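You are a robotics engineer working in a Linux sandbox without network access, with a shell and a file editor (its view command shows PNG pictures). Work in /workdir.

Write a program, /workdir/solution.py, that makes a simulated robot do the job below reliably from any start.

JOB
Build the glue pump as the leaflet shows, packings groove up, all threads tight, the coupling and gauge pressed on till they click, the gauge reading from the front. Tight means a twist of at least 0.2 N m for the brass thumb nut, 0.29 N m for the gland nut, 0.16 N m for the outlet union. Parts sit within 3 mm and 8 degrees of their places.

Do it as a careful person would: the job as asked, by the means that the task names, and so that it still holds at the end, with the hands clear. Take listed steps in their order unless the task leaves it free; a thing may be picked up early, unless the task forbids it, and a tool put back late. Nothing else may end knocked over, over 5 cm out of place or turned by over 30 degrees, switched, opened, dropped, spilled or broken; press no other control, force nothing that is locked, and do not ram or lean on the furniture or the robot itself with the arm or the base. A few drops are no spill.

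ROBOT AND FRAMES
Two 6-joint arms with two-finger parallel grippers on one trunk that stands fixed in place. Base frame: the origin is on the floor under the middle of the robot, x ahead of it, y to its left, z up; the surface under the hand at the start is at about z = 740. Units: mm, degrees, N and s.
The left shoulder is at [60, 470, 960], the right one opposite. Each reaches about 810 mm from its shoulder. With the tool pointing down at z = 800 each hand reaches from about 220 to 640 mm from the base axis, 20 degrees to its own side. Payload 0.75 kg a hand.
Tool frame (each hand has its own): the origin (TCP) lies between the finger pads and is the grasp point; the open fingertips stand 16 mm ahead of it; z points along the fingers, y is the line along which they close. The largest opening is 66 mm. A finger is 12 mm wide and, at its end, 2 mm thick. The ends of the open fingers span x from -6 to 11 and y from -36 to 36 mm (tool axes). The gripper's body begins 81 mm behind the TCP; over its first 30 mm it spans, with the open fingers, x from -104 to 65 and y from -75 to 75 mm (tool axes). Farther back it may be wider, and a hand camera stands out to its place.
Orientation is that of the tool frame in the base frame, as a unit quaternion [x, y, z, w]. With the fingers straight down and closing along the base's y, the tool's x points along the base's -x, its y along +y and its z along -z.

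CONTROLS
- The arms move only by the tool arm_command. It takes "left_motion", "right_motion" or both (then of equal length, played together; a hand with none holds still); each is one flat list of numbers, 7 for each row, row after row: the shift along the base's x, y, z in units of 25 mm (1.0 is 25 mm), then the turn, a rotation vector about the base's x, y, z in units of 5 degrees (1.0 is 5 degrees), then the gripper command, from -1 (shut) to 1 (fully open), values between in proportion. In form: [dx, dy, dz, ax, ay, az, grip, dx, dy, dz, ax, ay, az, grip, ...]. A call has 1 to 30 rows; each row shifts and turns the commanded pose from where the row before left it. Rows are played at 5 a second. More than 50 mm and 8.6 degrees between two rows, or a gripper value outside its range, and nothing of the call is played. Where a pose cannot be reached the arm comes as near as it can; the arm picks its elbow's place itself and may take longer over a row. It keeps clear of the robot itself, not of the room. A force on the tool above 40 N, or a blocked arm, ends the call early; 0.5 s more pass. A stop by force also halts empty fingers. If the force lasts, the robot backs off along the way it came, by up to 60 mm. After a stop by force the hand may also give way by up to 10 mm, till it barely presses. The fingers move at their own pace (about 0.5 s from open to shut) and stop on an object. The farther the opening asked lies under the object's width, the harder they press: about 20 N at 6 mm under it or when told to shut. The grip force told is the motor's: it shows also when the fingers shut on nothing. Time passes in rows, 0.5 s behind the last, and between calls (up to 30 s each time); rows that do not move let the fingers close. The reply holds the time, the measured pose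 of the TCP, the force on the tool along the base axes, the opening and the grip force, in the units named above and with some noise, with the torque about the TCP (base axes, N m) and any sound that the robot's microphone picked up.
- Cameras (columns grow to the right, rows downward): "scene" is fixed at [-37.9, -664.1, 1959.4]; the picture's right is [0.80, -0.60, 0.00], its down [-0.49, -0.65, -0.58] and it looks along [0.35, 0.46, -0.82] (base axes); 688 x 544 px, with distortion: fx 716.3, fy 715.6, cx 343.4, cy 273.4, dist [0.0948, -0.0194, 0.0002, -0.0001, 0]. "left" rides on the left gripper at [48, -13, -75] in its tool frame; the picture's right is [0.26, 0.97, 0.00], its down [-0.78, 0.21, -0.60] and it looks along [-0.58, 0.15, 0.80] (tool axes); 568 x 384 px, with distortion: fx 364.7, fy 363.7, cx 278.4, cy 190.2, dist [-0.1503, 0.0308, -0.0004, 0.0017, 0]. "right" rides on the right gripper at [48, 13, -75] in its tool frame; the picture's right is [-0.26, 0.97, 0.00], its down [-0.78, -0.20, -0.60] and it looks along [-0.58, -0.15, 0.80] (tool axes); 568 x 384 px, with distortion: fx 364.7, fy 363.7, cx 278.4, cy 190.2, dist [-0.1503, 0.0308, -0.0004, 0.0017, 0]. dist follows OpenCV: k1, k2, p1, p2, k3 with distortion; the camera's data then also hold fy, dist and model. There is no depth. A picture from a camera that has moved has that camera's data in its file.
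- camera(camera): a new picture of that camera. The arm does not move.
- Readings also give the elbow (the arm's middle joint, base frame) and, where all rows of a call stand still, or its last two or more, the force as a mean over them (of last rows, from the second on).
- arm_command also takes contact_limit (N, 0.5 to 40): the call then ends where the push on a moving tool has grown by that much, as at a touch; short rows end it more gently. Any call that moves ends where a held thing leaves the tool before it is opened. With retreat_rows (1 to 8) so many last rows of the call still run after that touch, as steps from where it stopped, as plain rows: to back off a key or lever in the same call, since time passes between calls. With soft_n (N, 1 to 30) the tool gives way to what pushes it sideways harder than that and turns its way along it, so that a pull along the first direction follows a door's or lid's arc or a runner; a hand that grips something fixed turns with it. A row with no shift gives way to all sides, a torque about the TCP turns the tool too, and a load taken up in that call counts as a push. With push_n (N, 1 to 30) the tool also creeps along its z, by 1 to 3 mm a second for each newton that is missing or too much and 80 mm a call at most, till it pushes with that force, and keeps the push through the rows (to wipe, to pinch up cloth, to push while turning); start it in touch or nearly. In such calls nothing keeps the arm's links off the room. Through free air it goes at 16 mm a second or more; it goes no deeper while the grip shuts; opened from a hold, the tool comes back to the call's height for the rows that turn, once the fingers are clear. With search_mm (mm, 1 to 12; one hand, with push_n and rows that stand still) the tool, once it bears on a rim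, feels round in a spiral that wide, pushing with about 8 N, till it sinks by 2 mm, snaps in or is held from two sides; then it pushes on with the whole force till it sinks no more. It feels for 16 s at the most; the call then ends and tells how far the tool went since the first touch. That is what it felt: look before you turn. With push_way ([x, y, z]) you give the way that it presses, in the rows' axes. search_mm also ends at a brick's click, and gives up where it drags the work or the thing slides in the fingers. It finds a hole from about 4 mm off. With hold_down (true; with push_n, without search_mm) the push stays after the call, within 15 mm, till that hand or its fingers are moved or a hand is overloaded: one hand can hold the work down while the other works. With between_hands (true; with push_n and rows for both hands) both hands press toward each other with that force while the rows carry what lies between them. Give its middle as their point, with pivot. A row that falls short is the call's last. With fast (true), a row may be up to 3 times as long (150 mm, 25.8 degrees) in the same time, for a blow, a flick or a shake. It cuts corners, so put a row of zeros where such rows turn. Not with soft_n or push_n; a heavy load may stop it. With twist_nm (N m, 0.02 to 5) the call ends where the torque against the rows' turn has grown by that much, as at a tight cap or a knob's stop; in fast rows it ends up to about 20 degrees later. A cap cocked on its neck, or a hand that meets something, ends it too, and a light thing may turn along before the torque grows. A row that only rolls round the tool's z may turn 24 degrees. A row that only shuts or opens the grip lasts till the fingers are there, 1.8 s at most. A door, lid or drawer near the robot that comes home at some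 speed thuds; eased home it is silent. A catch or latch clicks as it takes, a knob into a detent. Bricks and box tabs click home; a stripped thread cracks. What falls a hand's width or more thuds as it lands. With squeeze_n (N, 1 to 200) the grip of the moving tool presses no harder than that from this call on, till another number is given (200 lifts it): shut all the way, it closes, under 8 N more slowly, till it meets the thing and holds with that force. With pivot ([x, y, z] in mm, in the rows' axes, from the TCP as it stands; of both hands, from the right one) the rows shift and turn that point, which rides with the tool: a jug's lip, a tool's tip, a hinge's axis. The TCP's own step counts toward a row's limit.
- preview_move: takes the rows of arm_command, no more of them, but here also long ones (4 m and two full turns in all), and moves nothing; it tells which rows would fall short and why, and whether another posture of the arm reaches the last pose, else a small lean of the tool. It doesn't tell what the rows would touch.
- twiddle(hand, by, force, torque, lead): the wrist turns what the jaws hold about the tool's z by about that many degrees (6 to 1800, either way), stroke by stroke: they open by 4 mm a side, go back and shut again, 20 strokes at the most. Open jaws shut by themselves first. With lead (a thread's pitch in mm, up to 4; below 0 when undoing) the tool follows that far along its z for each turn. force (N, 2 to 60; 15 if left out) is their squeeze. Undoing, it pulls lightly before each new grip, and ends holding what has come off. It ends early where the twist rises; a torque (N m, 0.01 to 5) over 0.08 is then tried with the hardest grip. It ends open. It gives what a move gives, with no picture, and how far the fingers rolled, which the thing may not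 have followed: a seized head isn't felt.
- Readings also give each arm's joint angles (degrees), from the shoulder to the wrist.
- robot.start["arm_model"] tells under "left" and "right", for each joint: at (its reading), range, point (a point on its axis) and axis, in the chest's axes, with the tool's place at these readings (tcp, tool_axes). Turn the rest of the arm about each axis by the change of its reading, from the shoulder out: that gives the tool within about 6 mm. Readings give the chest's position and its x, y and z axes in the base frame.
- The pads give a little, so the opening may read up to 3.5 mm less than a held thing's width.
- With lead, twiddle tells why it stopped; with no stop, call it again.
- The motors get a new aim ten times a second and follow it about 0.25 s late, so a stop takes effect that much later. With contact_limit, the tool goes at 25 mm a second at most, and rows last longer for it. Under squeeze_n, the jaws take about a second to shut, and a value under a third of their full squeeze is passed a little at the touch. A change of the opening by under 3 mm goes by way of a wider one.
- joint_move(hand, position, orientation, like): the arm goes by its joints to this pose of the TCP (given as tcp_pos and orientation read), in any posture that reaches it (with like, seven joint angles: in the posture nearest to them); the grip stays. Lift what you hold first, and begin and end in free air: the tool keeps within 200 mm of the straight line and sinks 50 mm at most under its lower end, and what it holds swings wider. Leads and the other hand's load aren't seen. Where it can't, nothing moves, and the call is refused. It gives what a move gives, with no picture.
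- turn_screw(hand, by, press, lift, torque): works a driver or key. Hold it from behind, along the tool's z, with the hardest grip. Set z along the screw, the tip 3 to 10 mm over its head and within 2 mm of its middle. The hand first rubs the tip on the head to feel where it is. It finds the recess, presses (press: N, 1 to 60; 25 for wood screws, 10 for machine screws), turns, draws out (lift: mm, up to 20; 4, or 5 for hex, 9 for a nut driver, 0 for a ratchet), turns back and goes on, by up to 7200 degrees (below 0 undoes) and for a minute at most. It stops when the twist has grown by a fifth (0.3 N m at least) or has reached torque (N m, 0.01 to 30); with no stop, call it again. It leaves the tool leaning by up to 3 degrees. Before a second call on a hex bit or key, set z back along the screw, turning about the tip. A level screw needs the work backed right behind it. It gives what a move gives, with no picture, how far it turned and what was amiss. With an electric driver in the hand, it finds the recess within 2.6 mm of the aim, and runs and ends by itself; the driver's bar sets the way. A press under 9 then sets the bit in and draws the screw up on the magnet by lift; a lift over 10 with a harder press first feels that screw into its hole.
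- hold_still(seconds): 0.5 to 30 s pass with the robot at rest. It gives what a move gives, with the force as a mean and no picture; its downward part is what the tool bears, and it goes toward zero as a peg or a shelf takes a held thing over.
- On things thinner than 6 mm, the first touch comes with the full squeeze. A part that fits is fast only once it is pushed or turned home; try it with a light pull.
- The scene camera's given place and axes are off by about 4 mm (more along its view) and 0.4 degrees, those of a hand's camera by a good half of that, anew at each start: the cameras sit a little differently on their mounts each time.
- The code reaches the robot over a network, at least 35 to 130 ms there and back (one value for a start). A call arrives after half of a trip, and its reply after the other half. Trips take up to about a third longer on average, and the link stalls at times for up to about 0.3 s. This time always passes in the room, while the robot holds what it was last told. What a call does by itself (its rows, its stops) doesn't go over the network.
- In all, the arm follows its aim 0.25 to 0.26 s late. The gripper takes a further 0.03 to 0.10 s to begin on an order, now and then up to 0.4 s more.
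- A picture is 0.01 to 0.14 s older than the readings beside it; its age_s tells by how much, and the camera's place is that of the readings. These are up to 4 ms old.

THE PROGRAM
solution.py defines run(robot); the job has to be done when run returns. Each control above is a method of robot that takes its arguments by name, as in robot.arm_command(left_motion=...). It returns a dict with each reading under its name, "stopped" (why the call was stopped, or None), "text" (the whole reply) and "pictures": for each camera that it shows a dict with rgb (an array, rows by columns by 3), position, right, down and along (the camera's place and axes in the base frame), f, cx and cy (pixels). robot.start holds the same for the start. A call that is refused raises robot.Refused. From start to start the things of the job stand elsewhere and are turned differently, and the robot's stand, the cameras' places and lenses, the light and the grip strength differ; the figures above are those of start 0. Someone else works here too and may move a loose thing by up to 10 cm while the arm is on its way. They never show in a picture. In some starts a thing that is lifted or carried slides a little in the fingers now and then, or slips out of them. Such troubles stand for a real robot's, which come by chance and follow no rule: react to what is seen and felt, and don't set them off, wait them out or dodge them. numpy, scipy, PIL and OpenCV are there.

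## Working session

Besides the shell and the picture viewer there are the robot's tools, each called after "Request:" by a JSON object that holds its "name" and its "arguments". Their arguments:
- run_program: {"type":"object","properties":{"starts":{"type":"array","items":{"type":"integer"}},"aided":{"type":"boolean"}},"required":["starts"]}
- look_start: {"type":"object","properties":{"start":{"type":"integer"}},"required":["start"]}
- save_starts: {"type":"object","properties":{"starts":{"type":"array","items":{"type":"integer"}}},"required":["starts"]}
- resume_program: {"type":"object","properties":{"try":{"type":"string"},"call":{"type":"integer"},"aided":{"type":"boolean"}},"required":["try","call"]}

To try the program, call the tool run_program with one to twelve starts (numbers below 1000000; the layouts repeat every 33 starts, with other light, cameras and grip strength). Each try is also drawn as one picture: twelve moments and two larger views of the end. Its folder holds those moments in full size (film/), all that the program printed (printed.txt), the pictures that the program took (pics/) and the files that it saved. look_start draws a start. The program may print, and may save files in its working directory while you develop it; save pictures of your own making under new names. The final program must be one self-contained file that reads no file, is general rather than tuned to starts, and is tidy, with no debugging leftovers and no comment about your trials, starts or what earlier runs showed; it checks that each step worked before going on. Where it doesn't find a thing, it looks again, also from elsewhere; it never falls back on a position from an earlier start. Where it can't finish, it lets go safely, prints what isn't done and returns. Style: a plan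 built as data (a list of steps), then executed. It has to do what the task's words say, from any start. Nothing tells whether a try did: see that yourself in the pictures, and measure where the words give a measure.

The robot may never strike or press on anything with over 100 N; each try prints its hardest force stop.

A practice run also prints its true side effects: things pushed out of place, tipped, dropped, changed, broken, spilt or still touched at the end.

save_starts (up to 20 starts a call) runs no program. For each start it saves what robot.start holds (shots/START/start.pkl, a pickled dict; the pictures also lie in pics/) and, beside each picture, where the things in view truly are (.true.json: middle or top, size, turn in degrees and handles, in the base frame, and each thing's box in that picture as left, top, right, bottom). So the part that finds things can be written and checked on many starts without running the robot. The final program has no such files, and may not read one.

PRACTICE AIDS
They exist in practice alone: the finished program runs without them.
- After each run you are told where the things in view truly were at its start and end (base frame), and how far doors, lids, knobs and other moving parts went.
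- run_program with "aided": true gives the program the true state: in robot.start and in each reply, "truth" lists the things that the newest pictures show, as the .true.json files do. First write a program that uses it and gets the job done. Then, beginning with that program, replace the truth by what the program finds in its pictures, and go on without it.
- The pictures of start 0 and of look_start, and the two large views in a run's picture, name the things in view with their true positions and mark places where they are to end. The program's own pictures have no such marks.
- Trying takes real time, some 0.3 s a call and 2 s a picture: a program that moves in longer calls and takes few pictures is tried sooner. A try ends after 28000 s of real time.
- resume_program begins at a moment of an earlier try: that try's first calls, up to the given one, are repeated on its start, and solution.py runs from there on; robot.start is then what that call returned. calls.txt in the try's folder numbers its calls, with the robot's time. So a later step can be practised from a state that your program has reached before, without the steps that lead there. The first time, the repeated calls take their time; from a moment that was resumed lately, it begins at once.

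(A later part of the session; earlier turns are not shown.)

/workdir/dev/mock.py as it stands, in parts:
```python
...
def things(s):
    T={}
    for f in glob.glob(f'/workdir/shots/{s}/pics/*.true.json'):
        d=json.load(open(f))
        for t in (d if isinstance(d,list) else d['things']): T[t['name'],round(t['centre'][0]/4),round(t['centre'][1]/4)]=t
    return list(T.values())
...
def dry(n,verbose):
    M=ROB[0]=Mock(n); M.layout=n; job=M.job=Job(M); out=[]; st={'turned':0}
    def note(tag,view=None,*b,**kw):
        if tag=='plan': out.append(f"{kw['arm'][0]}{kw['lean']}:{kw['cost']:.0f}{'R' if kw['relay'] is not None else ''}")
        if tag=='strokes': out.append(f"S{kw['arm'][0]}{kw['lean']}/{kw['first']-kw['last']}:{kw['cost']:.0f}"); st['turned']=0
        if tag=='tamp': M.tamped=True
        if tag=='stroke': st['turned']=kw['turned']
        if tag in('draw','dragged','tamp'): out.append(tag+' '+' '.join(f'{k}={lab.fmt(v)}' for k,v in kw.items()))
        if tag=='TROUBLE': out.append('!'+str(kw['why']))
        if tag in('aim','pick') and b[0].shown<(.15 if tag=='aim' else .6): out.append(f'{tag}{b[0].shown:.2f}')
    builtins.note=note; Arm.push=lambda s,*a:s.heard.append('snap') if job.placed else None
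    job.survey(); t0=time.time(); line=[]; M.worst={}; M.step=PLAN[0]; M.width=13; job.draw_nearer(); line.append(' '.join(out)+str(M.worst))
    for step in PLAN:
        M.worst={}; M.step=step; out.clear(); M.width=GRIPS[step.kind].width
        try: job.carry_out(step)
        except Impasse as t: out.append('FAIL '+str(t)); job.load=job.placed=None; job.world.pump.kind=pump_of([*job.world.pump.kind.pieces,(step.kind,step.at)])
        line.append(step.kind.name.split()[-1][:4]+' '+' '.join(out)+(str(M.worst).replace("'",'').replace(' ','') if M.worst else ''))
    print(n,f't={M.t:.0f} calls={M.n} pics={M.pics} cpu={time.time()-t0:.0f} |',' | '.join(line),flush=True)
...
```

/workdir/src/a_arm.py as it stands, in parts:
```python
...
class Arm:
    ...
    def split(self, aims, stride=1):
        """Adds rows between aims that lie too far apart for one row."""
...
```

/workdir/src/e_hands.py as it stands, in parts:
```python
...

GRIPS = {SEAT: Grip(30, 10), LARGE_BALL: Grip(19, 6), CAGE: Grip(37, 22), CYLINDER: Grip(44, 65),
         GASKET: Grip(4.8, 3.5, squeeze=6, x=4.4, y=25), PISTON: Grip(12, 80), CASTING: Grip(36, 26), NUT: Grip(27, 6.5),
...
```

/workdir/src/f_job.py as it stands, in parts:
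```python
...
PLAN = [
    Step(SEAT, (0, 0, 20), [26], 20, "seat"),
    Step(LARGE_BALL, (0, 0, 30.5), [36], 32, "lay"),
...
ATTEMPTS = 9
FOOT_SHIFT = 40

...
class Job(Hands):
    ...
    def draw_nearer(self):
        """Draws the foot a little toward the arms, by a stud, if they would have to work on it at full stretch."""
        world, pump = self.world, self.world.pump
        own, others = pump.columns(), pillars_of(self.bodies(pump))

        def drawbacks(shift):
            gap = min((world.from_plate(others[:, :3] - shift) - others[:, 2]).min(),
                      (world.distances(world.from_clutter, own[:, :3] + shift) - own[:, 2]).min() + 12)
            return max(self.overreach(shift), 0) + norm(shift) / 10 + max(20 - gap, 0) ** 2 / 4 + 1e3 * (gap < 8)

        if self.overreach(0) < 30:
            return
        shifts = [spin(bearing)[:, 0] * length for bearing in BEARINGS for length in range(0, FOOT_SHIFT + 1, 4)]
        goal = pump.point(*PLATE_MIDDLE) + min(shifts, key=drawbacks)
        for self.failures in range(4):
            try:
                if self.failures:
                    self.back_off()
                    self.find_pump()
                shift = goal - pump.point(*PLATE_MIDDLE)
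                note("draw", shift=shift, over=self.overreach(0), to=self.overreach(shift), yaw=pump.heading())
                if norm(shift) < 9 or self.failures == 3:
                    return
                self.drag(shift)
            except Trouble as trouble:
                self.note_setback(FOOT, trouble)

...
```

View /workdir/tmp/a.png

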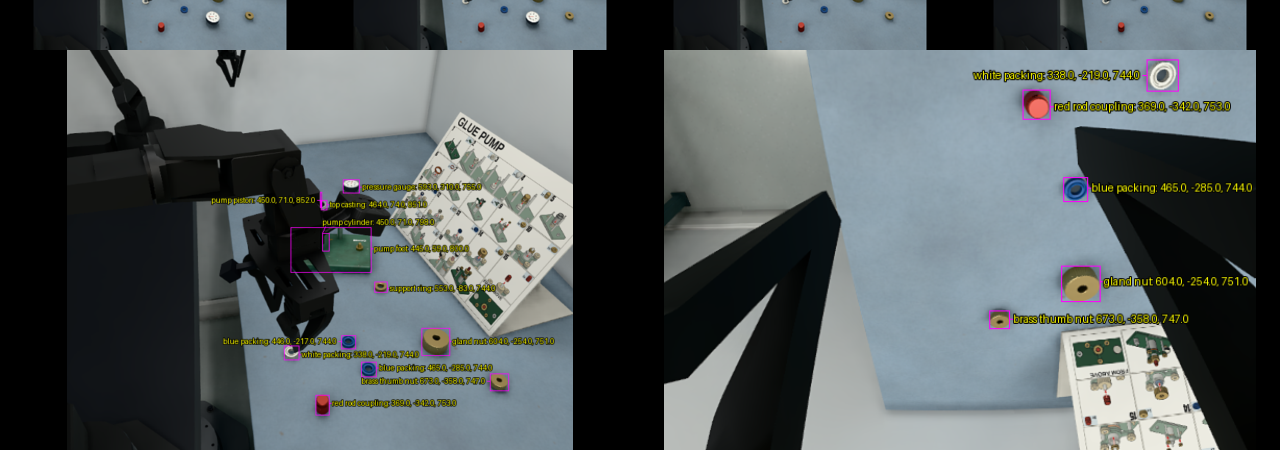

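```bash
cd /workdir; sed -i 's/Step(SEAT, (0, 0, 20), \[26\], 20, "seat")/Step(SEAT, (0, 0, 20), [26], 22.5, "seat")/; s/FOOT_SHIFT = 40/FOOT_SHIFT = 44/; s/if norm(shift) < 9 or self.failures == 3/if norm(shift) < 5 or self.failures == 3/' src/f_job.py; sed -i 's/SEAT: Grip(30, 10)/SEAT: Grip(30, 10.5)/' src/e_hands.py; sed -i 's/        M.worst={}; M.step=step; out.clear();/        M.worst={}; M.step=step; out.clear(); M.tamped=False;/' dev/mock.py; cd tmp/m; (OMP_NUM_THREADS=1 timeout 500 python3 /workdir/dev/mock.py 5 10 2>&1 | tail -20 | cut -c1-2500 & OMP_NUM_THREADS=1 timeout 500 python3 /workdir/dev/mock.py 14 16 2>&1 | tail -20| cut -c1-2500; wait)
```

```text
14 t=2430 calls=1318 pics=97 cpu=139 | draw shift=[-33.7  28.3   0.0] over=85.47 to=41.48 yaw=-85.00 dragged cost=26.56 lag=[-0.0  0.0 -0.0] arm=left lean=21.61 at=[-50.2 -29.0   0.0] went=[-33.7  28.3   0.0] F=[0.0 0.0 0.0] op=13 draw shift=[-0.0  0.0  0.0] over=41.48 to=41.48 yaw=-85.00{} | seat l-12:171{hit:2} | ball l15:104 | cage l22:38 | cyli l29:35 | gask l22:30 tamp arm=left lean=21.11 out=[-1.0 -0.0 -0.0] top=[-21.1  -0.0   7.6] went=[-3.0 -0.0 -8.6] F=[0.0 0.0 0.0] | pist l29:38 | cast l36:114 !it did not go on !it did not go on l29:56 !it did not go on !it did not go on l22:24R r36:83 !it did not go on !it did not go on r36:180 !it did not go on !it did not go on r29:13R l22:151 !it did not go on FAIL 9 attempts at the top casting failed | nut l29:94 Sl36/30:194{hit:3} | nut l15:10 Sl15/110:45 | nut r22:26 Sr29/90:69 | ring r0:0R l29:39 | pack r0:0R l29:39 | pack r0:0R l29:39 | pack r0:0R l29:39 | nut l29:40 Sl29/70:79 | coup l29:40 Sl29/70:84 | ball r29:35 | unio r29:39 Sr29/40:125 | gaug l-12:9R l-12:9 Sl0/70:83
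16 t=2275 calls=1102 pics=99 cpu=134 | draw shift=[ -7.6 -43.3   0.0] over=35.67 to=11.16 yaw=88.00 dragged cost=90.72 lag=[-0.0 -0.0 -0.0] arm=right lean=14.53 at=[ 0.0 58.0  0.0] went=[ -7.6 -43.3   0.0] F=[0.0 0.0 0.0] op=13 draw shift=[-0.0 -0.0  0.0] over=11.16 to=11.16 yaw=88.00{} | seat l0:0R r-12:82{hit:2} | ball l0:0R r-12:18 | cage l0:0R r-12:23 | cyli l15:2R r15:12 | gask l0:0R r15:10 tamp arm=right lean=13.99 out=[-1.0 -0.0 -0.0] top=[-21.1   0.0   7.6] went=[-3.0 -0.0 -8.6] F=[0.0 0.0 0.0] | pist l29:8R r22:18 | cast l43:222 !it did not go on !it did not go on l43:269 !it did not go on !it did not go on l50:329 !it did not go on !it did not go on l43:403 !it did not go on !it did not go on l50:449 !it did not go on FAIL 9 attempts at the top casting failed | nut r8:3 Sr0/180:27 | nut r15:11 Sr15/90:49 | nut l8:1R r29:38 Sr22/60:126{hit:4} | ring r15:21 | pack r15:19 | pack r15:17 | pack r15:20 | nut r22:21 Sr22/100:52 | coup l0:2R r22:17 Sr22/100:56 | ball l29:37 | unio r0:0R l29:33 Sl29/70:86 | gaug r0:1 Sr22/110:44
5 t=2616 calls=1409 pics=103 cpu=150 | draw shift=[-15.0  41.3   0.0] over=88.60 to=50.98 yaw=-87.00 dragged cost=51.12 lag=[-0.0  0.0 -0.0] arm=left lean=21.61 at=[-50.2 -29.0   0.0] went=[-15.0  41.3   0.0] F=[0.0 0.0 0.0] op=13 draw shift=[-0.0  0.0  0.0] over=50.99 to=50.98 yaw=-87.00{} | seat l-12:227{hit:2} | ball l43:225R !the left arm was stopped: row too long l43:225R l15:115 | cage l22:44 | cyli l-12:6R l29:37 | gask l22:35 tamp arm=left lean=21.12 out=[-1.0 -0.0 -0.0] top=[-21.1   0.0   7.6] went=[-3.0 -0.0 -8.6] F=[0.0 0.0 0.0] | pist l29:44 | cast l29:65 !it did not go on !it did not go on l36:84 !it did not go on !it did not go on l29:145 !it did not go on !it did not go on l36:177 !it did not go on !it did not go on l22:7R r43:174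 !it did not go on FAIL 9 attempts at the top casting failed | nut r43:131R l36:118 Sl57/30:287{hit:2} | nut r0:0R l15:11 Sl22/100:48 | nut r29:48 Sr36/70:98 | ring l29:42 | pack r15:4R l29:42 | pack r22:7R l29:42 | pack r8:1R l29:41 | nut r0:0R l29:42 Sl36/80:84 | coup r-12:2R l29:42 Sl36/80:87 | ball r29:56 | unio l0:1R r29:67 Sr36/40:155 | gaug l-12:20 Sl29/50:99
10 t=2480 calls=1173 pics=126 cpu=154 | draw shift=[-10.0 -17.3   0.0] over=59.64 to=41.04 yaw=-1.00 dragged cost=15.63 lag=[-0.0 -0.0 -0.0] arm=right lean=7.50 at=[-50.2 -29.0   0.0] went=[-10.0 -17.3   0.0] F=[0.0 0.0 0.0] op=13 draw shift=[-0.0 -0.0  0.0] over=41.04 to=41.04 yaw=-1.00{} | seat l0:40R r-12:98{hit:3} | ball l0:41R r-12:32 | cage l0:0R r22:29 | cyli r22:18 | gask l0:0R r22:17 tamp arm=right lean=14.03 out=[-1.0 -0.0 -0.0] top=[-21.1   0.0   7.6] went=[-3.0 -0.0 -8.6] F=[0.0 0.0 0.0] | pist l0:1R r22:23 | cast l8:2R r29:44 !it did not go on !it did not go on r22:64 !it did not go on !it did not go on r-12:64 !it did not go on !it did not go on r15:75 !it did not go on !it did not go on r8:1R r-12:81 !it did not go on FAIL 9 attempts at the top casting failed | nut r29:52 Sl36/70:98 | nut r8:3 Sr0/180:27 | nut r22:28 Sr29/50:95 | ring r22:25 | pack r22:25 | pack r22:25 | pack r22:25 | nut l0:0R r22:22 Sr22/90:61 | coup r22:25 Sr29/90:65 | ball l0:1000 !no hand can move the small ball to its place r15:1009 !no hand can move the small ball to its place l0:2000 !no hand can move the small ball to its place r0:1002 !no hand can move the small ball to its place r0:1001 !no hand can move the small ball to its place r50:333R !the right arm was stopped: row too long r50:333R !the right arm was stopped: row too long r50:333R !the right arm was stopped: row too long r50:333R !the right arm was stopped: row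 too long FAIL 9 attempts at the small ball failed | unio l-12:1005 !no hand can move the outlet union to its place l57:395R l0:1000 !no hand can move the outlet union to its place l57:442R l0:1000 !no hand can move the outlet union to its place l57:454R l0:1000 !no hand can move the outlet union to its place l57:454R l0:1000 !no hand can move the outlet union to its place l57:483R l0:1000 !no hand can move the outlet union to its place l57:495R l0:1001 !no hand can move the outlet union to its place l57:512R !no hand can move the outlet union to its place r15:1010 !no hand can move the outlet union to its place FAIL 9 attempts at the outlet union failed{leaflet:5} | gaug r0:6 Sr0/70:50
```

```bash
cd /workdir; grep -h "strokes" runs/036_start31/notes.txt runs/033_start5/notes.txt runs/033_start28/notes.txt runs/036_start6/notes.txt runs/036_start16/notes.txt| cut -c1-100; cat runs/033_start5/printed.txt | head -20; python3 - <<'E'
import sys; sys.path[:0]=['/workdir/dev','/workdir/src']
from mock import *
for s in 10,5,14:
    print(s,[(t['name'].split()[-1][:5],int(t['centre'][0]),int(t['centre'][1])) for t in things(s)])
E
```

```text
286 strokes  cost=183.17 arm=left lean=43 first=300 last=270
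694 strokes  cost=37.81 arm=left lean=15 first=380 last=250
846 strokes  cost=50.25 arm=right lean=22 first=100 last=0
1105 strokes  cost=78.62 arm=left lean=29 first=350 last=270
1233 strokes  cost=82.55 arm=left lean=29 first=350 last=270
1318 strokes  cost=88.78 arm=right lean=29 first=100 last=50
1481 strokes  cost=64.97 arm=left lean=0 first=90 last=30
395 strokes  cost=143.39 arm=left lean=29 first=312 last=264
617 strokes  cost=157.14 arm=left lean=36 first=300 last=264
654 strokes  cost=156.37 arm=left lean=36 first=300 last=264
691 strokes  cost=159.70 arm=left lean=36 first=300 last=264
736 strokes  cost=162.40 arm=left lean=36 first=300 last=264
775 strokes  cost=164.45 arm=left lean=36 first=300 last=264
819 strokes  cost=157.80 arm=left lean=36 first=300 last=264
855 strokes  cost=160.66 arm=left lean=36 first=300 last=264
896 strokes  cost=164.97 arm=left lean=29 first=300 last=264
279 strokes  cost=72.07 arm=left lean=15 first=380 last=240
404 strokes  cost=66.34 arm=left lean=15 first=370 last=270
495 strokes  cost=91.45 arm=left lean=8 first=370 last=260
443 strokes  cost=47.89 arm=right lean=15 first=100 last=0
587 strokes  cost=66.32 arm=right lean=22 first=80 last=0
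779 strokes  cost=107.16 arm=left lean=36 first=340 last=290
784 strokes  cost=110.69 arm=left lean=36 first=340 last=290
979 strokes  cost=112.61 arm=left lean=36 first=340 last=290
982 strokes  cost=118.63 arm=left lean=36 first=340 last=290
987 strokes  cost=120.27 arm=left lean=36 first=340 last=280
990 strokes  cost=113.97 arm=left lean=36 first=340 last=290
993 strokes  cost=120.59 arm=left lean=36 first=340 last=290
998 strokes  cost=117.31 arm=left lean=36 first=340 last=290
1001 strokes  cost=118.66 arm=left lean=43 first=340 last=280
1110 strokes  cost=65.28 arm=left lean=22 first=350 last=280
1270 strokes  cost=38.68 arm=right lean=15 first=100 last=0
valve seat: it did not go on
valve seat: the left arm was stopped: stopped in row 4 (left hand): the force on the tool passed its limit at 40 N (the readings are from after the stop); the commanded pose is now the measured one
valve seat: it did not go on
valve seat: the left arm was stopped: stopped in row 4 (left hand): the force on the tool passed its limit at 42 N (the readings are from after the stop); the commanded pose is now the measured one
valve seat: the left arm was stopped: stopped in row 3 (left hand): the force on the tool passed its limit at 40 N (the readings are from after the stop); the commanded pose is now the measured one
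valve seat: the left arm was stopped: stopped in row 3 (left hand): the force on the tool passed its limit at 40 N (the readings are from after the stop); the commanded pose is now the measured one
valve seat: the left arm was stopped: stopped in row 5 (left hand): the force on the tool passed its limit at 47 N (the readings are from after the stop); the commanded pose is now the measured one
valve seat: the left arm was stopped: stopped in row 3 (left hand): the force on the tool passed its limit at 40 N (the readings are from after the stop); the commanded pose is now the measured one
valve seat: the left arm was stopped: stopped in row 3 (left hand): the force on the tool passed its limit at 40 N (the readings are from after the stop); the commanded pose is now the measured one
Stopping: 9 attempts at the valve seat failed. Not done: valve seat, large ball, ball cage, cylinder, gasket, piston, top casting, thumb nut, thumb nut, thumb nut, support ring, blue packing, white packing, blue packing, gland nut, coupling, small ball, outlet union, gauge
10 [('foot', 504, -30), ('seat', 421, 496), ('ball', 418, 140), ('cage', 448, 390), ('cylin', 327, 20), ('gaske', 338, 155), ('pisto', 565, 492), ('casti', 523, 169), ('ring', 429, -395), ('packi', 438, -152), ('packi', 516, -356), ('packi', 442, -253), ('ball', 500, 313), ('nut', 360, -207), ('nut', 285, -146), ('nut', 502, -140)]
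5 [('foot', 564, 12), ('ball', 667, 86), ('cage', 646, 414), ('cylin', 476, 552), ('gaske', 439, 130), ('pisto', 446, 342), ('casti', 631, 234), ('ring', 422, 43), ('packi', 537, -171), ('packi', 604, -263), ('packi', 554, -278), ('ball', 403, -67), ('nut', 675, -128), ('nut', 411, -110), ('nut', 598, -410), ('nut', 424, -246)]
14 [('foot', 552, 1), ('seat', 400, 349), ('ball', 305, 405), ('cage', 420, 442), ('cylin', 445, 193), ('gaske', 563, 386), ('pisto', 510, 191), ('casti', 721, 322), ('ring', 414, -381), ('packi', 381, -237), ('packi', 505, -317), ('packi', 309, -272), ('ball', 375, 51), ('nut', 324, 95), ('nut', 407, 6), ('nut', 490, -211)]
```

```bash
cd /workdir; ls; ls src dev; wc -l src/*; cat src/a_arm.py
```

```text
dev
follow.txt
pics
runs
shots
solution.py
src
src_v1
src_v2
src_v3
src_v4
start0
tmp
dev:
__pycache__
build.py
data.py
ed.py
ex.py
geo.py
kin.py
lab.py
m0.py
mock.py
n.sh
ov.py
pic.py
pics.py
rec.py
s.sh
sheet.py
stub.py
v0.py
v1.py
x.py

src:
__pycache__
a_arm.py
b_shapes.py
c_sight.py
d_world.py
e_hands.py
f_job.py
      0 src/__pycache__
    393 src/a_arm.py
    209 src/b_shapes.py
    275 src/c_sight.py
    285 src/d_world.py
    514 src/e_hands.py
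    503 src/f_job.py
   2179 total
import re

import cv2
import numpy as np
from scipy import ndimage
from scipy.spatial.transform import Rotation

TABLE = 740.0
UP = np.array([0.0, 0.0, 1.0])
DOWN = np.diag([-1.0, 1.0, -1.0])
CIRCLE = np.array([(np.cos(angle), np.sin(angle), 0) for angle in np.arange(12) * np.pi / 6])
JOINTS = [0, 1, 3, 4, 5, 6]
WRIST = 200.0
REACH = 585.0
WIDEST = 66.0
norm = np.linalg.norm


class Trouble(Exception):
    """An attempt did not work."""


class Impasse(Exception):
    """Trying again would not help."""


class Stopped(Trouble):
    """A move ended early."""


def turn(vector):
    """Rotation matrix of a rotation vector in degrees."""
    return cv2.Rodrigues(np.radians(np.asarray(vector, float)))[0]


def spin(degrees):
    return turn([0, 0, degrees])


def turn_between(before, after):
    return Rotation.from_matrix(after @ before.T).as_rotvec(degrees=True)


def heading(vector):
    return np.degrees(np.arctan2(vector[1], vector[0]))


def wrap(degrees, period=360):
    return (degrees + period / 2) % period - period / 2


def cross(a, b):
    return a[..., [1, 2, 0]] * b[..., [2, 0, 1]] - a[..., [2, 0, 1]] * b[..., [1, 2, 0]]


def hand_axes(bearing, lean=0.0):
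    """Fingers down, camera looking toward bearing, fingertips leaning that way."""
    return spin(bearing) @ turn([0, -lean, 0]) @ DOWN


def bearing_of(axes):
    return heading(axes[:, 1]) - 90


def lean_of(axes):
    return np.degrees(np.arcsin(-axes[2, 0]))


def squared(matrix):
    left, _, right = np.linalg.svd(np.array(matrix, float))
    return left @ right


def camera_axes(picture):
    return squared([picture["right"], picture["down"], picture["along"]]).T


# ------------------------------------------------------------------ the arms

class Arm:
    """Moves one hand to true poses, allowing for joint offsets and joint friction."""

    FRICTION = np.array([0.14, 1.2, 0.33, 0.15, 0.2, 0.3])
    SAG = np.array([0.0, -1.3, -0.45, 0.05, 0.1, 0.0])
    STIFFNESS = np.array([1350.0, 2300.0, 2700.0, 500.0, 750.0, 180.0])

    def __init__(self, robot, name, heard):
        self.robot, self.name, self.heard = robot, name, heard
        self.errors = np.zeros(15)  # joint offsets, camera shift, camera turn, shoulder shift
        model, chest = robot.start["arm_model"][name], np.array(robot.start["chest position"])
        self.home = np.array(model["at"])[JOINTS]
        self.limits = np.array(model["range"])[JOINTS]
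        self.points = np.array(model["point"])[JOINTS] + chest
        self.axes = np.array(model["axis"])[JOINTS]
        self.axes /= norm(self.axes, axis=1)[:, None]
        self.tool = np.array(model["tcp"]) + chest, squared(model["tool_axes"]).T
        self.shoulder, self.side = self.points[1], np.sign(self.points[1, 1])
        self.forearm = np.arange(40, 260, 25)[:, None] * np.sign(self.axes[3] @ (self.points[2] - self.points[4]))
        self.read(robot.start)
        (at, axes, _), picture = self.forward(self.joints), robot.start["pictures"][name]
        self.mount = axes.T @ (picture["position"] - at), axes.T @ camera_axes(picture)
        self.grip, self.rows = self.opening, 0
        self.sag, self.friction, self.wrist_lead = self.SAG.copy(), self.FRICTION.copy(), self.FRICTION.copy()
        self.doubt = np.array([np.diag([0.1 + 0.15 * f, 0.3 * f]) ** 2 for f in self.FRICTION])
        self.lose_aim()

    def forward(self, joints):
        """Tool position, tool axes and Jacobian (per radian) at these joint angles."""
        rotation, shift, axes, points = np.eye(3), np.zeros(3), [], []
        for axis, point, angle in zip(self.axes, self.points, joints - self.home):
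            axes.append(rotation @ axis)
            points.append(rotation @ point + shift)
            step = turn(axis * angle)
            shift = rotation @ (point - step @ point) + shift
            rotation = rotation @ step
        position, axes = rotation @ self.tool[0] + shift, np.array(axes)
        return position, rotation @ self.tool[1], np.c_[cross(axes, position - points), axes].T

    def inverse(self, position, axes, joints):
        joints = np.array(joints, float)
        for _ in range(40):
            at, turned, jacobian = self.forward(joints)
            miss = np.r_[position - at, np.radians(turn_between(turned, axes))]
            step = np.degrees(np.linalg.lstsq(jacobian, miss, rcond=None)[0])
            joints += step * min(1, 15 / (abs(step).max() + 1e-9))
            if abs(step).max() < 2e-3:
                return joints
        raise Trouble(f"the {self.name} hand does not reach {np.round(position)}")

    def read(self, reply):
        self.reply = reply
        self.read_pose = (np.array(reply[self.name + "_tcp_pos"]),
                          Rotation.from_quat(reply[self.name + "_orientation"]).as_matrix())
        self.joints = np.array(reply[self.name + "_joint angles"])[JOINTS]
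        at, _, jacobian = self.forward(self.joints)
        self.joints += np.degrees(np.linalg.pinv(jacobian[:3]) @ (self.read_pose[0] - at))
        self.opening = reply[self.name + "_opening"]
        self.listen(reply)

    def listen(self, reply):
        for sounds in re.findall(r"heard: (.*)", reply.get("text", "")):
            self.heard += re.findall(r"\w+", sounds)

    def truly(self, joints):
        position, axes, jacobian = self.forward(joints + self.errors[:6])
        return position + self.errors[12:], axes, jacobian

    def pose(self):
        """Where the tool truly is."""
        return self.truly(self.joints)[:2]

    def twist(self):
        """The twist about the upright that withstands a clockwise turn, less the last joint's friction."""
        along = self.pose()[1][:, 2]
        return (self.reply[self.name + "_wrist_torque"] @ along + self.friction[5] * self.STIFFNESS[5] / 1000) / along[2]

    def hull(self, joints, points):
        """These points of the tool, and the underside of the forearm, in the room."""
        position, axes, jacobian = self.truly(joints)
        under = position - WRIST * axes[:, 2] + self.forearm * jacobian[3:, 3] - 32 * UP
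        return np.vstack([position + points @ axes.T] + [under + side * jacobian[3:, 1] for side in (-22, 0, 22)])

    def solve(self, position, axes, near=None):
        """Motor angles that truly put the tool at this pose."""
        if near is None:
            out = position - WRIST * axes[:, 2] - self.shoulder
            roll = wrap(bearing_of(axes) - heading(out))
            near = np.array([heading(out) * self.axes[0, 2], 20, 90, 0, 65, roll * np.sign(self.axes[5, 2])])
        return self.inverse(position - self.errors[12:], axes, near + self.errors[:6]) - self.errors[:6]

    def play(self, aims, rest=0, **options):
        """Sends motor angles as rows."""
        aims = np.clip(list(aims) + [aims[-1]] * rest, self.limits[:, 0] + 1, self.limits[:, 1] - 1)
        self.rows += len(aims)
        for first in range(0, len(aims), 30):
            rows, (at, turned, _) = [], self.forward(self.aim)
            for self.aim in aims[first:first + 30]:
                position, axes, _ = self.forward(self.aim)
                rows += [*(position - at) / 25, *turn_between(turned, axes) / 5, np.clip(self.grip / 33 - 1, -1, 1)]
                at, turned = position, axes
            try:
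                self.read(self.robot.arm_command(**{self.name + "_motion": [float(v) for v in rows]}, **options))
                stopped = self.reply["stopped"] or ("out of reach" in self.reply["text"] and "it fell short")
            except self.robot.Refused as refusal:
                stopped = refusal
            if stopped:
                self.lose_aim()
                raise Stopped(f"the {self.name} arm was stopped: {stopped}")
            if self.is_empty():
                raise Trouble(f"the {self.name} fingers are shut on nothing")

    def is_empty(self):
        return self.grip == 0 and self.opening < 1.2

    def lose_aim(self):
        """After a stop, the commanded pose is only roughly known."""
        self.aim, self.strain, self.way, self.sure = self.joints.copy(), np.zeros(6), np.zeros(6), False

    def regain_aim(self):
        """A move by the joints, to where the arm already is, sets the commanded pose exactly; many rows let it drift."""
        if self.sure and self.rows < 100:
            return
        aim = self.joints + self.lead(self.joints, 0)
        position, axes, _ = self.forward(aim)
        try:
            self.read(self.robot.joint_move(hand=self.name, position=position.tolist(), like=self.reply[self.name + "_joint angles"],
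                                            orientation=Rotation.from_matrix(axes).as_quat().tolist()))
            self.aim, self.way, self.sure, self.rows = aim, np.zeros(6), True, 0
        except self.robot.Refused:
            self.sure = False

    def shares(self, joints):
        """The shares of the learnt sag and friction that each joint has in this posture."""
        position, axes, _ = self.forward(joints)
        reach = norm((position - WRIST * axes[:, 2] - self.shoulder)[:2])
        return np.array([[1, reach / 470, 1, 1, 1, 1], [1, 0.36 + reach / 800, 1, 1, 1, 1]])

    def lead(self, joints, way):
        """How far the command has to lie from these angles for the joints to move that way."""
        return (self.shares(joints) * [self.sag, way * self.friction]).sum(0)

    def slack_lead(self, share):
        """The present lead, cut back to a share of what it takes to move each joint."""
        return np.clip(self.aim - self.joints, self.lead(self.joints, -share), self.lead(self.joints, share))

    def go(self, path, rest=1, learn=True, **options):
        """Runs along motor angles, leading each joint by its friction."""
        before, last, lead, way, aims = self.joints, self.joints, self.slack_lead(0.7), np.zeros(6), []
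        for joints in path:
            moving = abs(joints - last) > 0.04
            way = np.where(moving, np.sign(joints - last), way)
            last = np.where(moving, joints, last)
            lead = np.where(moving, self.lead(joints, way), lead)
            aims.append(joints + lead)
        self.way, self.strain = way, np.zeros(6)
        self.play(self.split(aims, 3 if options.get("fast") else 1), rest, **options)
        self.doubt += np.diag([0.003, 0.002]) ** 2 * norm(self.joints[1:3] - before[1:3]) ** 2 + np.diag([2e-4, 1e-4])
        if learn and self.sure:
            self.learn_friction(way, self.joints - before)

    def learn_friction(self, way, moved):
        shares, surprises = self.shares(self.joints), self.aim - self.joints - self.lead(self.joints, way)
        for joint in np.flatnonzero(way):
            if abs(moved[joint]) > 0.06 or surprises[joint] * way[joint] > 0:
                sense, doubt = shares[:, joint] * [1, way[joint]], self.doubt[joint]
                gain = doubt @ sense / (sense @ doubt @ sense + 0.13 ** 2)
                self.sag[joint] += gain[0] * np.clip(surprises[joint], -1, 1)
                self.friction[joint] += gain[1] * np.clip(surprises[joint], -1, 1)
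                doubt -= np.outer(gain, sense @ doubt)
        self.friction = np.clip(self.friction, 0.3 * self.FRICTION, 2.5 * self.FRICTION)

    def relax(self):
        """Stops pressing, without moving."""
        self.way, self.strain = np.zeros(6), np.zeros(6)
        self.play(self.split([self.joints + self.slack_lead(0.5)]))

    def split(self, aims, stride=1):
        """Adds rows between aims that lie too far apart for one row."""
        rows, last = [], self.aim
        for aim in aims:
            (at, turned, _), (position, axes, _) = self.forward(last), self.forward(aim)
            count = int(max(norm(position - at) / 46, norm(turn_between(turned, axes)) / 8.2) / stride) + 1
            rows += list(np.linspace(last, aim, count + 1)[1:])
            last = aim
        return rows

    def line(self, position, axes, step=30.0, start=None):
        """Motor angles along a straight line that slows toward its end."""
        path = [self.joints if start is None else start]
        at, turned, _ = self.truly(path[0])
        rotation = turn_between(turned, axes)
        count = int(max(norm(position - at) / step, norm(rotation) / 6)) + 1
        shares = np.linspace(0, 1, count + 1)[1:]
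        if norm(position - at) > 8:
            shares = np.r_[shares[:-1], 1 - 0.3 / count, 1]
        for share in shares:
            path.append(self.solve(at + share * (position - at), turn(share * rotation) @ turned, path[-1]))
        return path[1:]

    def swing(self, position, axes, start=None):
        """Motor angles for a long move at height, around the shoulder."""
        start = self.joints if start is None else start
        at, goal = self.truly(start)[0], self.solve(position, axes)
        count = int(max(norm(position - at) / 38, abs(goal - start).max() / 7)) + 1
        path = []
        for share in np.r_[np.linspace(0, 1, count + 1)[1:-1], 1 - 0.3 / count]:
            joints = start + share * (goal - start)
            point, turned, _ = self.truly(joints)
            point[2] = at[2] + share * (position[2] - at[2])
            path.append(self.solve(self.within_reach(point, turned), turned, joints))
        return path + [goal]

    def within_reach(self, position, axes, reach=REACH):
        """The position, drawn toward the shoulder as far as the arm's length asks."""
        out = position - WRIST * axes[:, 2] - self.shoulder
        spare = np.sqrt(max(reach ** 2 - out[2] ** 2, 0)) / norm(out[:2])
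        return position - np.r_[out[:2], 0] * max(1 - spare, 0)

    def rates(self, point):
        """Where a point of the tool is, and how it moves for each degree of each joint."""
        position, axes, jacobian = self.truly(self.joints)
        return position + axes @ point, np.radians(jacobian[:3] + cross(jacobian[3:].T, axes @ point).T)

    def above(self, point, goal, height):
        """From where the shoulder alone would lower a point of the tool by that height onto goal."""
        rates = self.rates(point)[1][:, 1]
        return goal + rates * height / rates[2]

    def trim(self, point, goal, tolerance, arc=False):
        """Brings a point of the tool over goal, or onto the shoulder's arc through it.

        The joints stick and slip, so the wrist takes a run-up and tries till it comes to rest well.
        """
        for _ in range(8):
            at, rates = self.rates(point)
            miss = (self.above(point, goal, arc * (at - goal)[2]) - at)[:2]
            step = np.linalg.solve(rates[:2, 3:5], miss)
            off = abs(step) * norm(rates[:2, 3:5], axis=0) > tolerance
            if not off.any():
                break
            if norm(miss) > 5:
                position, axes = self.pose()
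                self.go(self.line(position + [*miss, 0], axes))
                continue
            way, target = np.r_[0, 0, 0, -1.0 * off, 0], self.joints + np.r_[0, 0, 0, step, 0]
            aim = np.where(way, target + self.lead(target, 0) + way * self.wrist_lead, self.aim)
            self.play([aim - way * share for share in (1.7, 1.7, 0.8, 0.2, 0)])
            self.way = np.where(way, way, self.way)
            self.wrist_lead += 0.5 * way * np.clip(target - self.joints, -0.5, 0.5)
        note("trim", tries=_, miss=miss)

    def nudge(self, step, rows):
        """A short move, in which joints that go on their way keep the lead that they were seen to need."""
        way = np.sign(step) * (abs(step) > 0.05)
        first = self.joints + np.where((way == 0) | (way == self.way), self.aim - self.joints, self.lead(self.joints, way))
        self.way = np.where(way, way, self.way)
        self.play(self.split(np.linspace(first, first + step * abs(way), rows + 1)[1:]), 1)

    def descend(self, point, goal):
        """Lowers a point of the tool onto goal with shoulder and wrist, or till it rests on something."""
        owed = 0.0
        for _ in range(5):
            at, rates = self.rates(point)
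            drop = at[2] - goal[2]
            short = min(drop / 2, 0.08 * drop * (drop > 5) + 4 * (self.way[1] * rates[2, 1] >= 0))
            if drop < 0.6 or owed > 9:
                break
            step = np.zeros(6)
            step[[1, 3, 4]] = np.linalg.solve(rates[:, [1, 3, 4]], goal + short * UP - at)
            self.nudge(step, int(drop / 5) + 2)
            owed += self.rates(point)[0][2] - goal[2] - short
        note("descend", tries=_, owed=owed, miss=self.rates(point)[0] - goal)
        if owed > 9:
            self.relax()

    def sink(self, depth, point):
        """Lowers a point of the tool with the shoulder alone, so that the wrist holds still if it meets something."""
        self.nudge(np.eye(6)[1] * -depth / self.rates(point)[1][2, 1], int(depth / 2.5) + 1)

    def correction(self, point, goal, most):
        """The turns of the wrist, so many degrees at the most, that bring a point of the tool over goal."""
        at, rates = self.rates(point)
        return np.clip(np.linalg.solve(rates[:2, 3:5], (goal - at)[:2]), -most, most)

    def wiggle(self, point, goal, width, roll=0.0):
        """Lets a point of the tool circle round goal and roll to and fro, widening and narrowing again; both in degrees."""
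        centre = self.aim.copy()
        centre[3:] = (self.joints + self.strain + self.sag)[3:] + [*self.correction(point, goal, 1), 0]
        shares = np.r_[np.linspace(0.35, 1, 15), np.linspace(0.9, 0, 9)]
        angles = np.arange(len(shares)) * np.pi / 3.5
        sway = shares * [width * np.cos(angles), width * np.sin(angles), roll * np.sin(0.6 * angles)]
        self.way[3:] = 0
        self.play(centre + sway.T @ np.eye(6)[3:])

    def push(self, point, goal, force):
        """Presses straight down with that force, while the wrist keeps a point of the tool over goal."""
        strain = self.forward(self.joints)[2][2] * -force / self.STIFFNESS
        aim = self.aim + strain - self.strain
        aim[1:3] = (self.joints + strain + self.lead(self.joints, np.eye(6)[1] * np.sign(strain)))[1:3]
        aim[3:5] += 0.8 * self.correction(point, goal, 0.4)
        self.strain = strain
        self.play(self.split(np.linspace(self.aim, aim, 3)[1:]), 1)

    def lift(self, height, step=30.0, **options):
        position, axes = self.pose()
        self.go(self.line(self.within_reach(position + height * UP, axes, REACH + 10), axes, step), **options)

    def set_grip(self, opening, **options):
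        self.grip = min(opening, WIDEST)
        self.play([self.aim], **options)

    def expect_new_load(self):
        self.doubt[1:3, 0, 0] += 0.06wc: src/__pycache__: Is a directory
```

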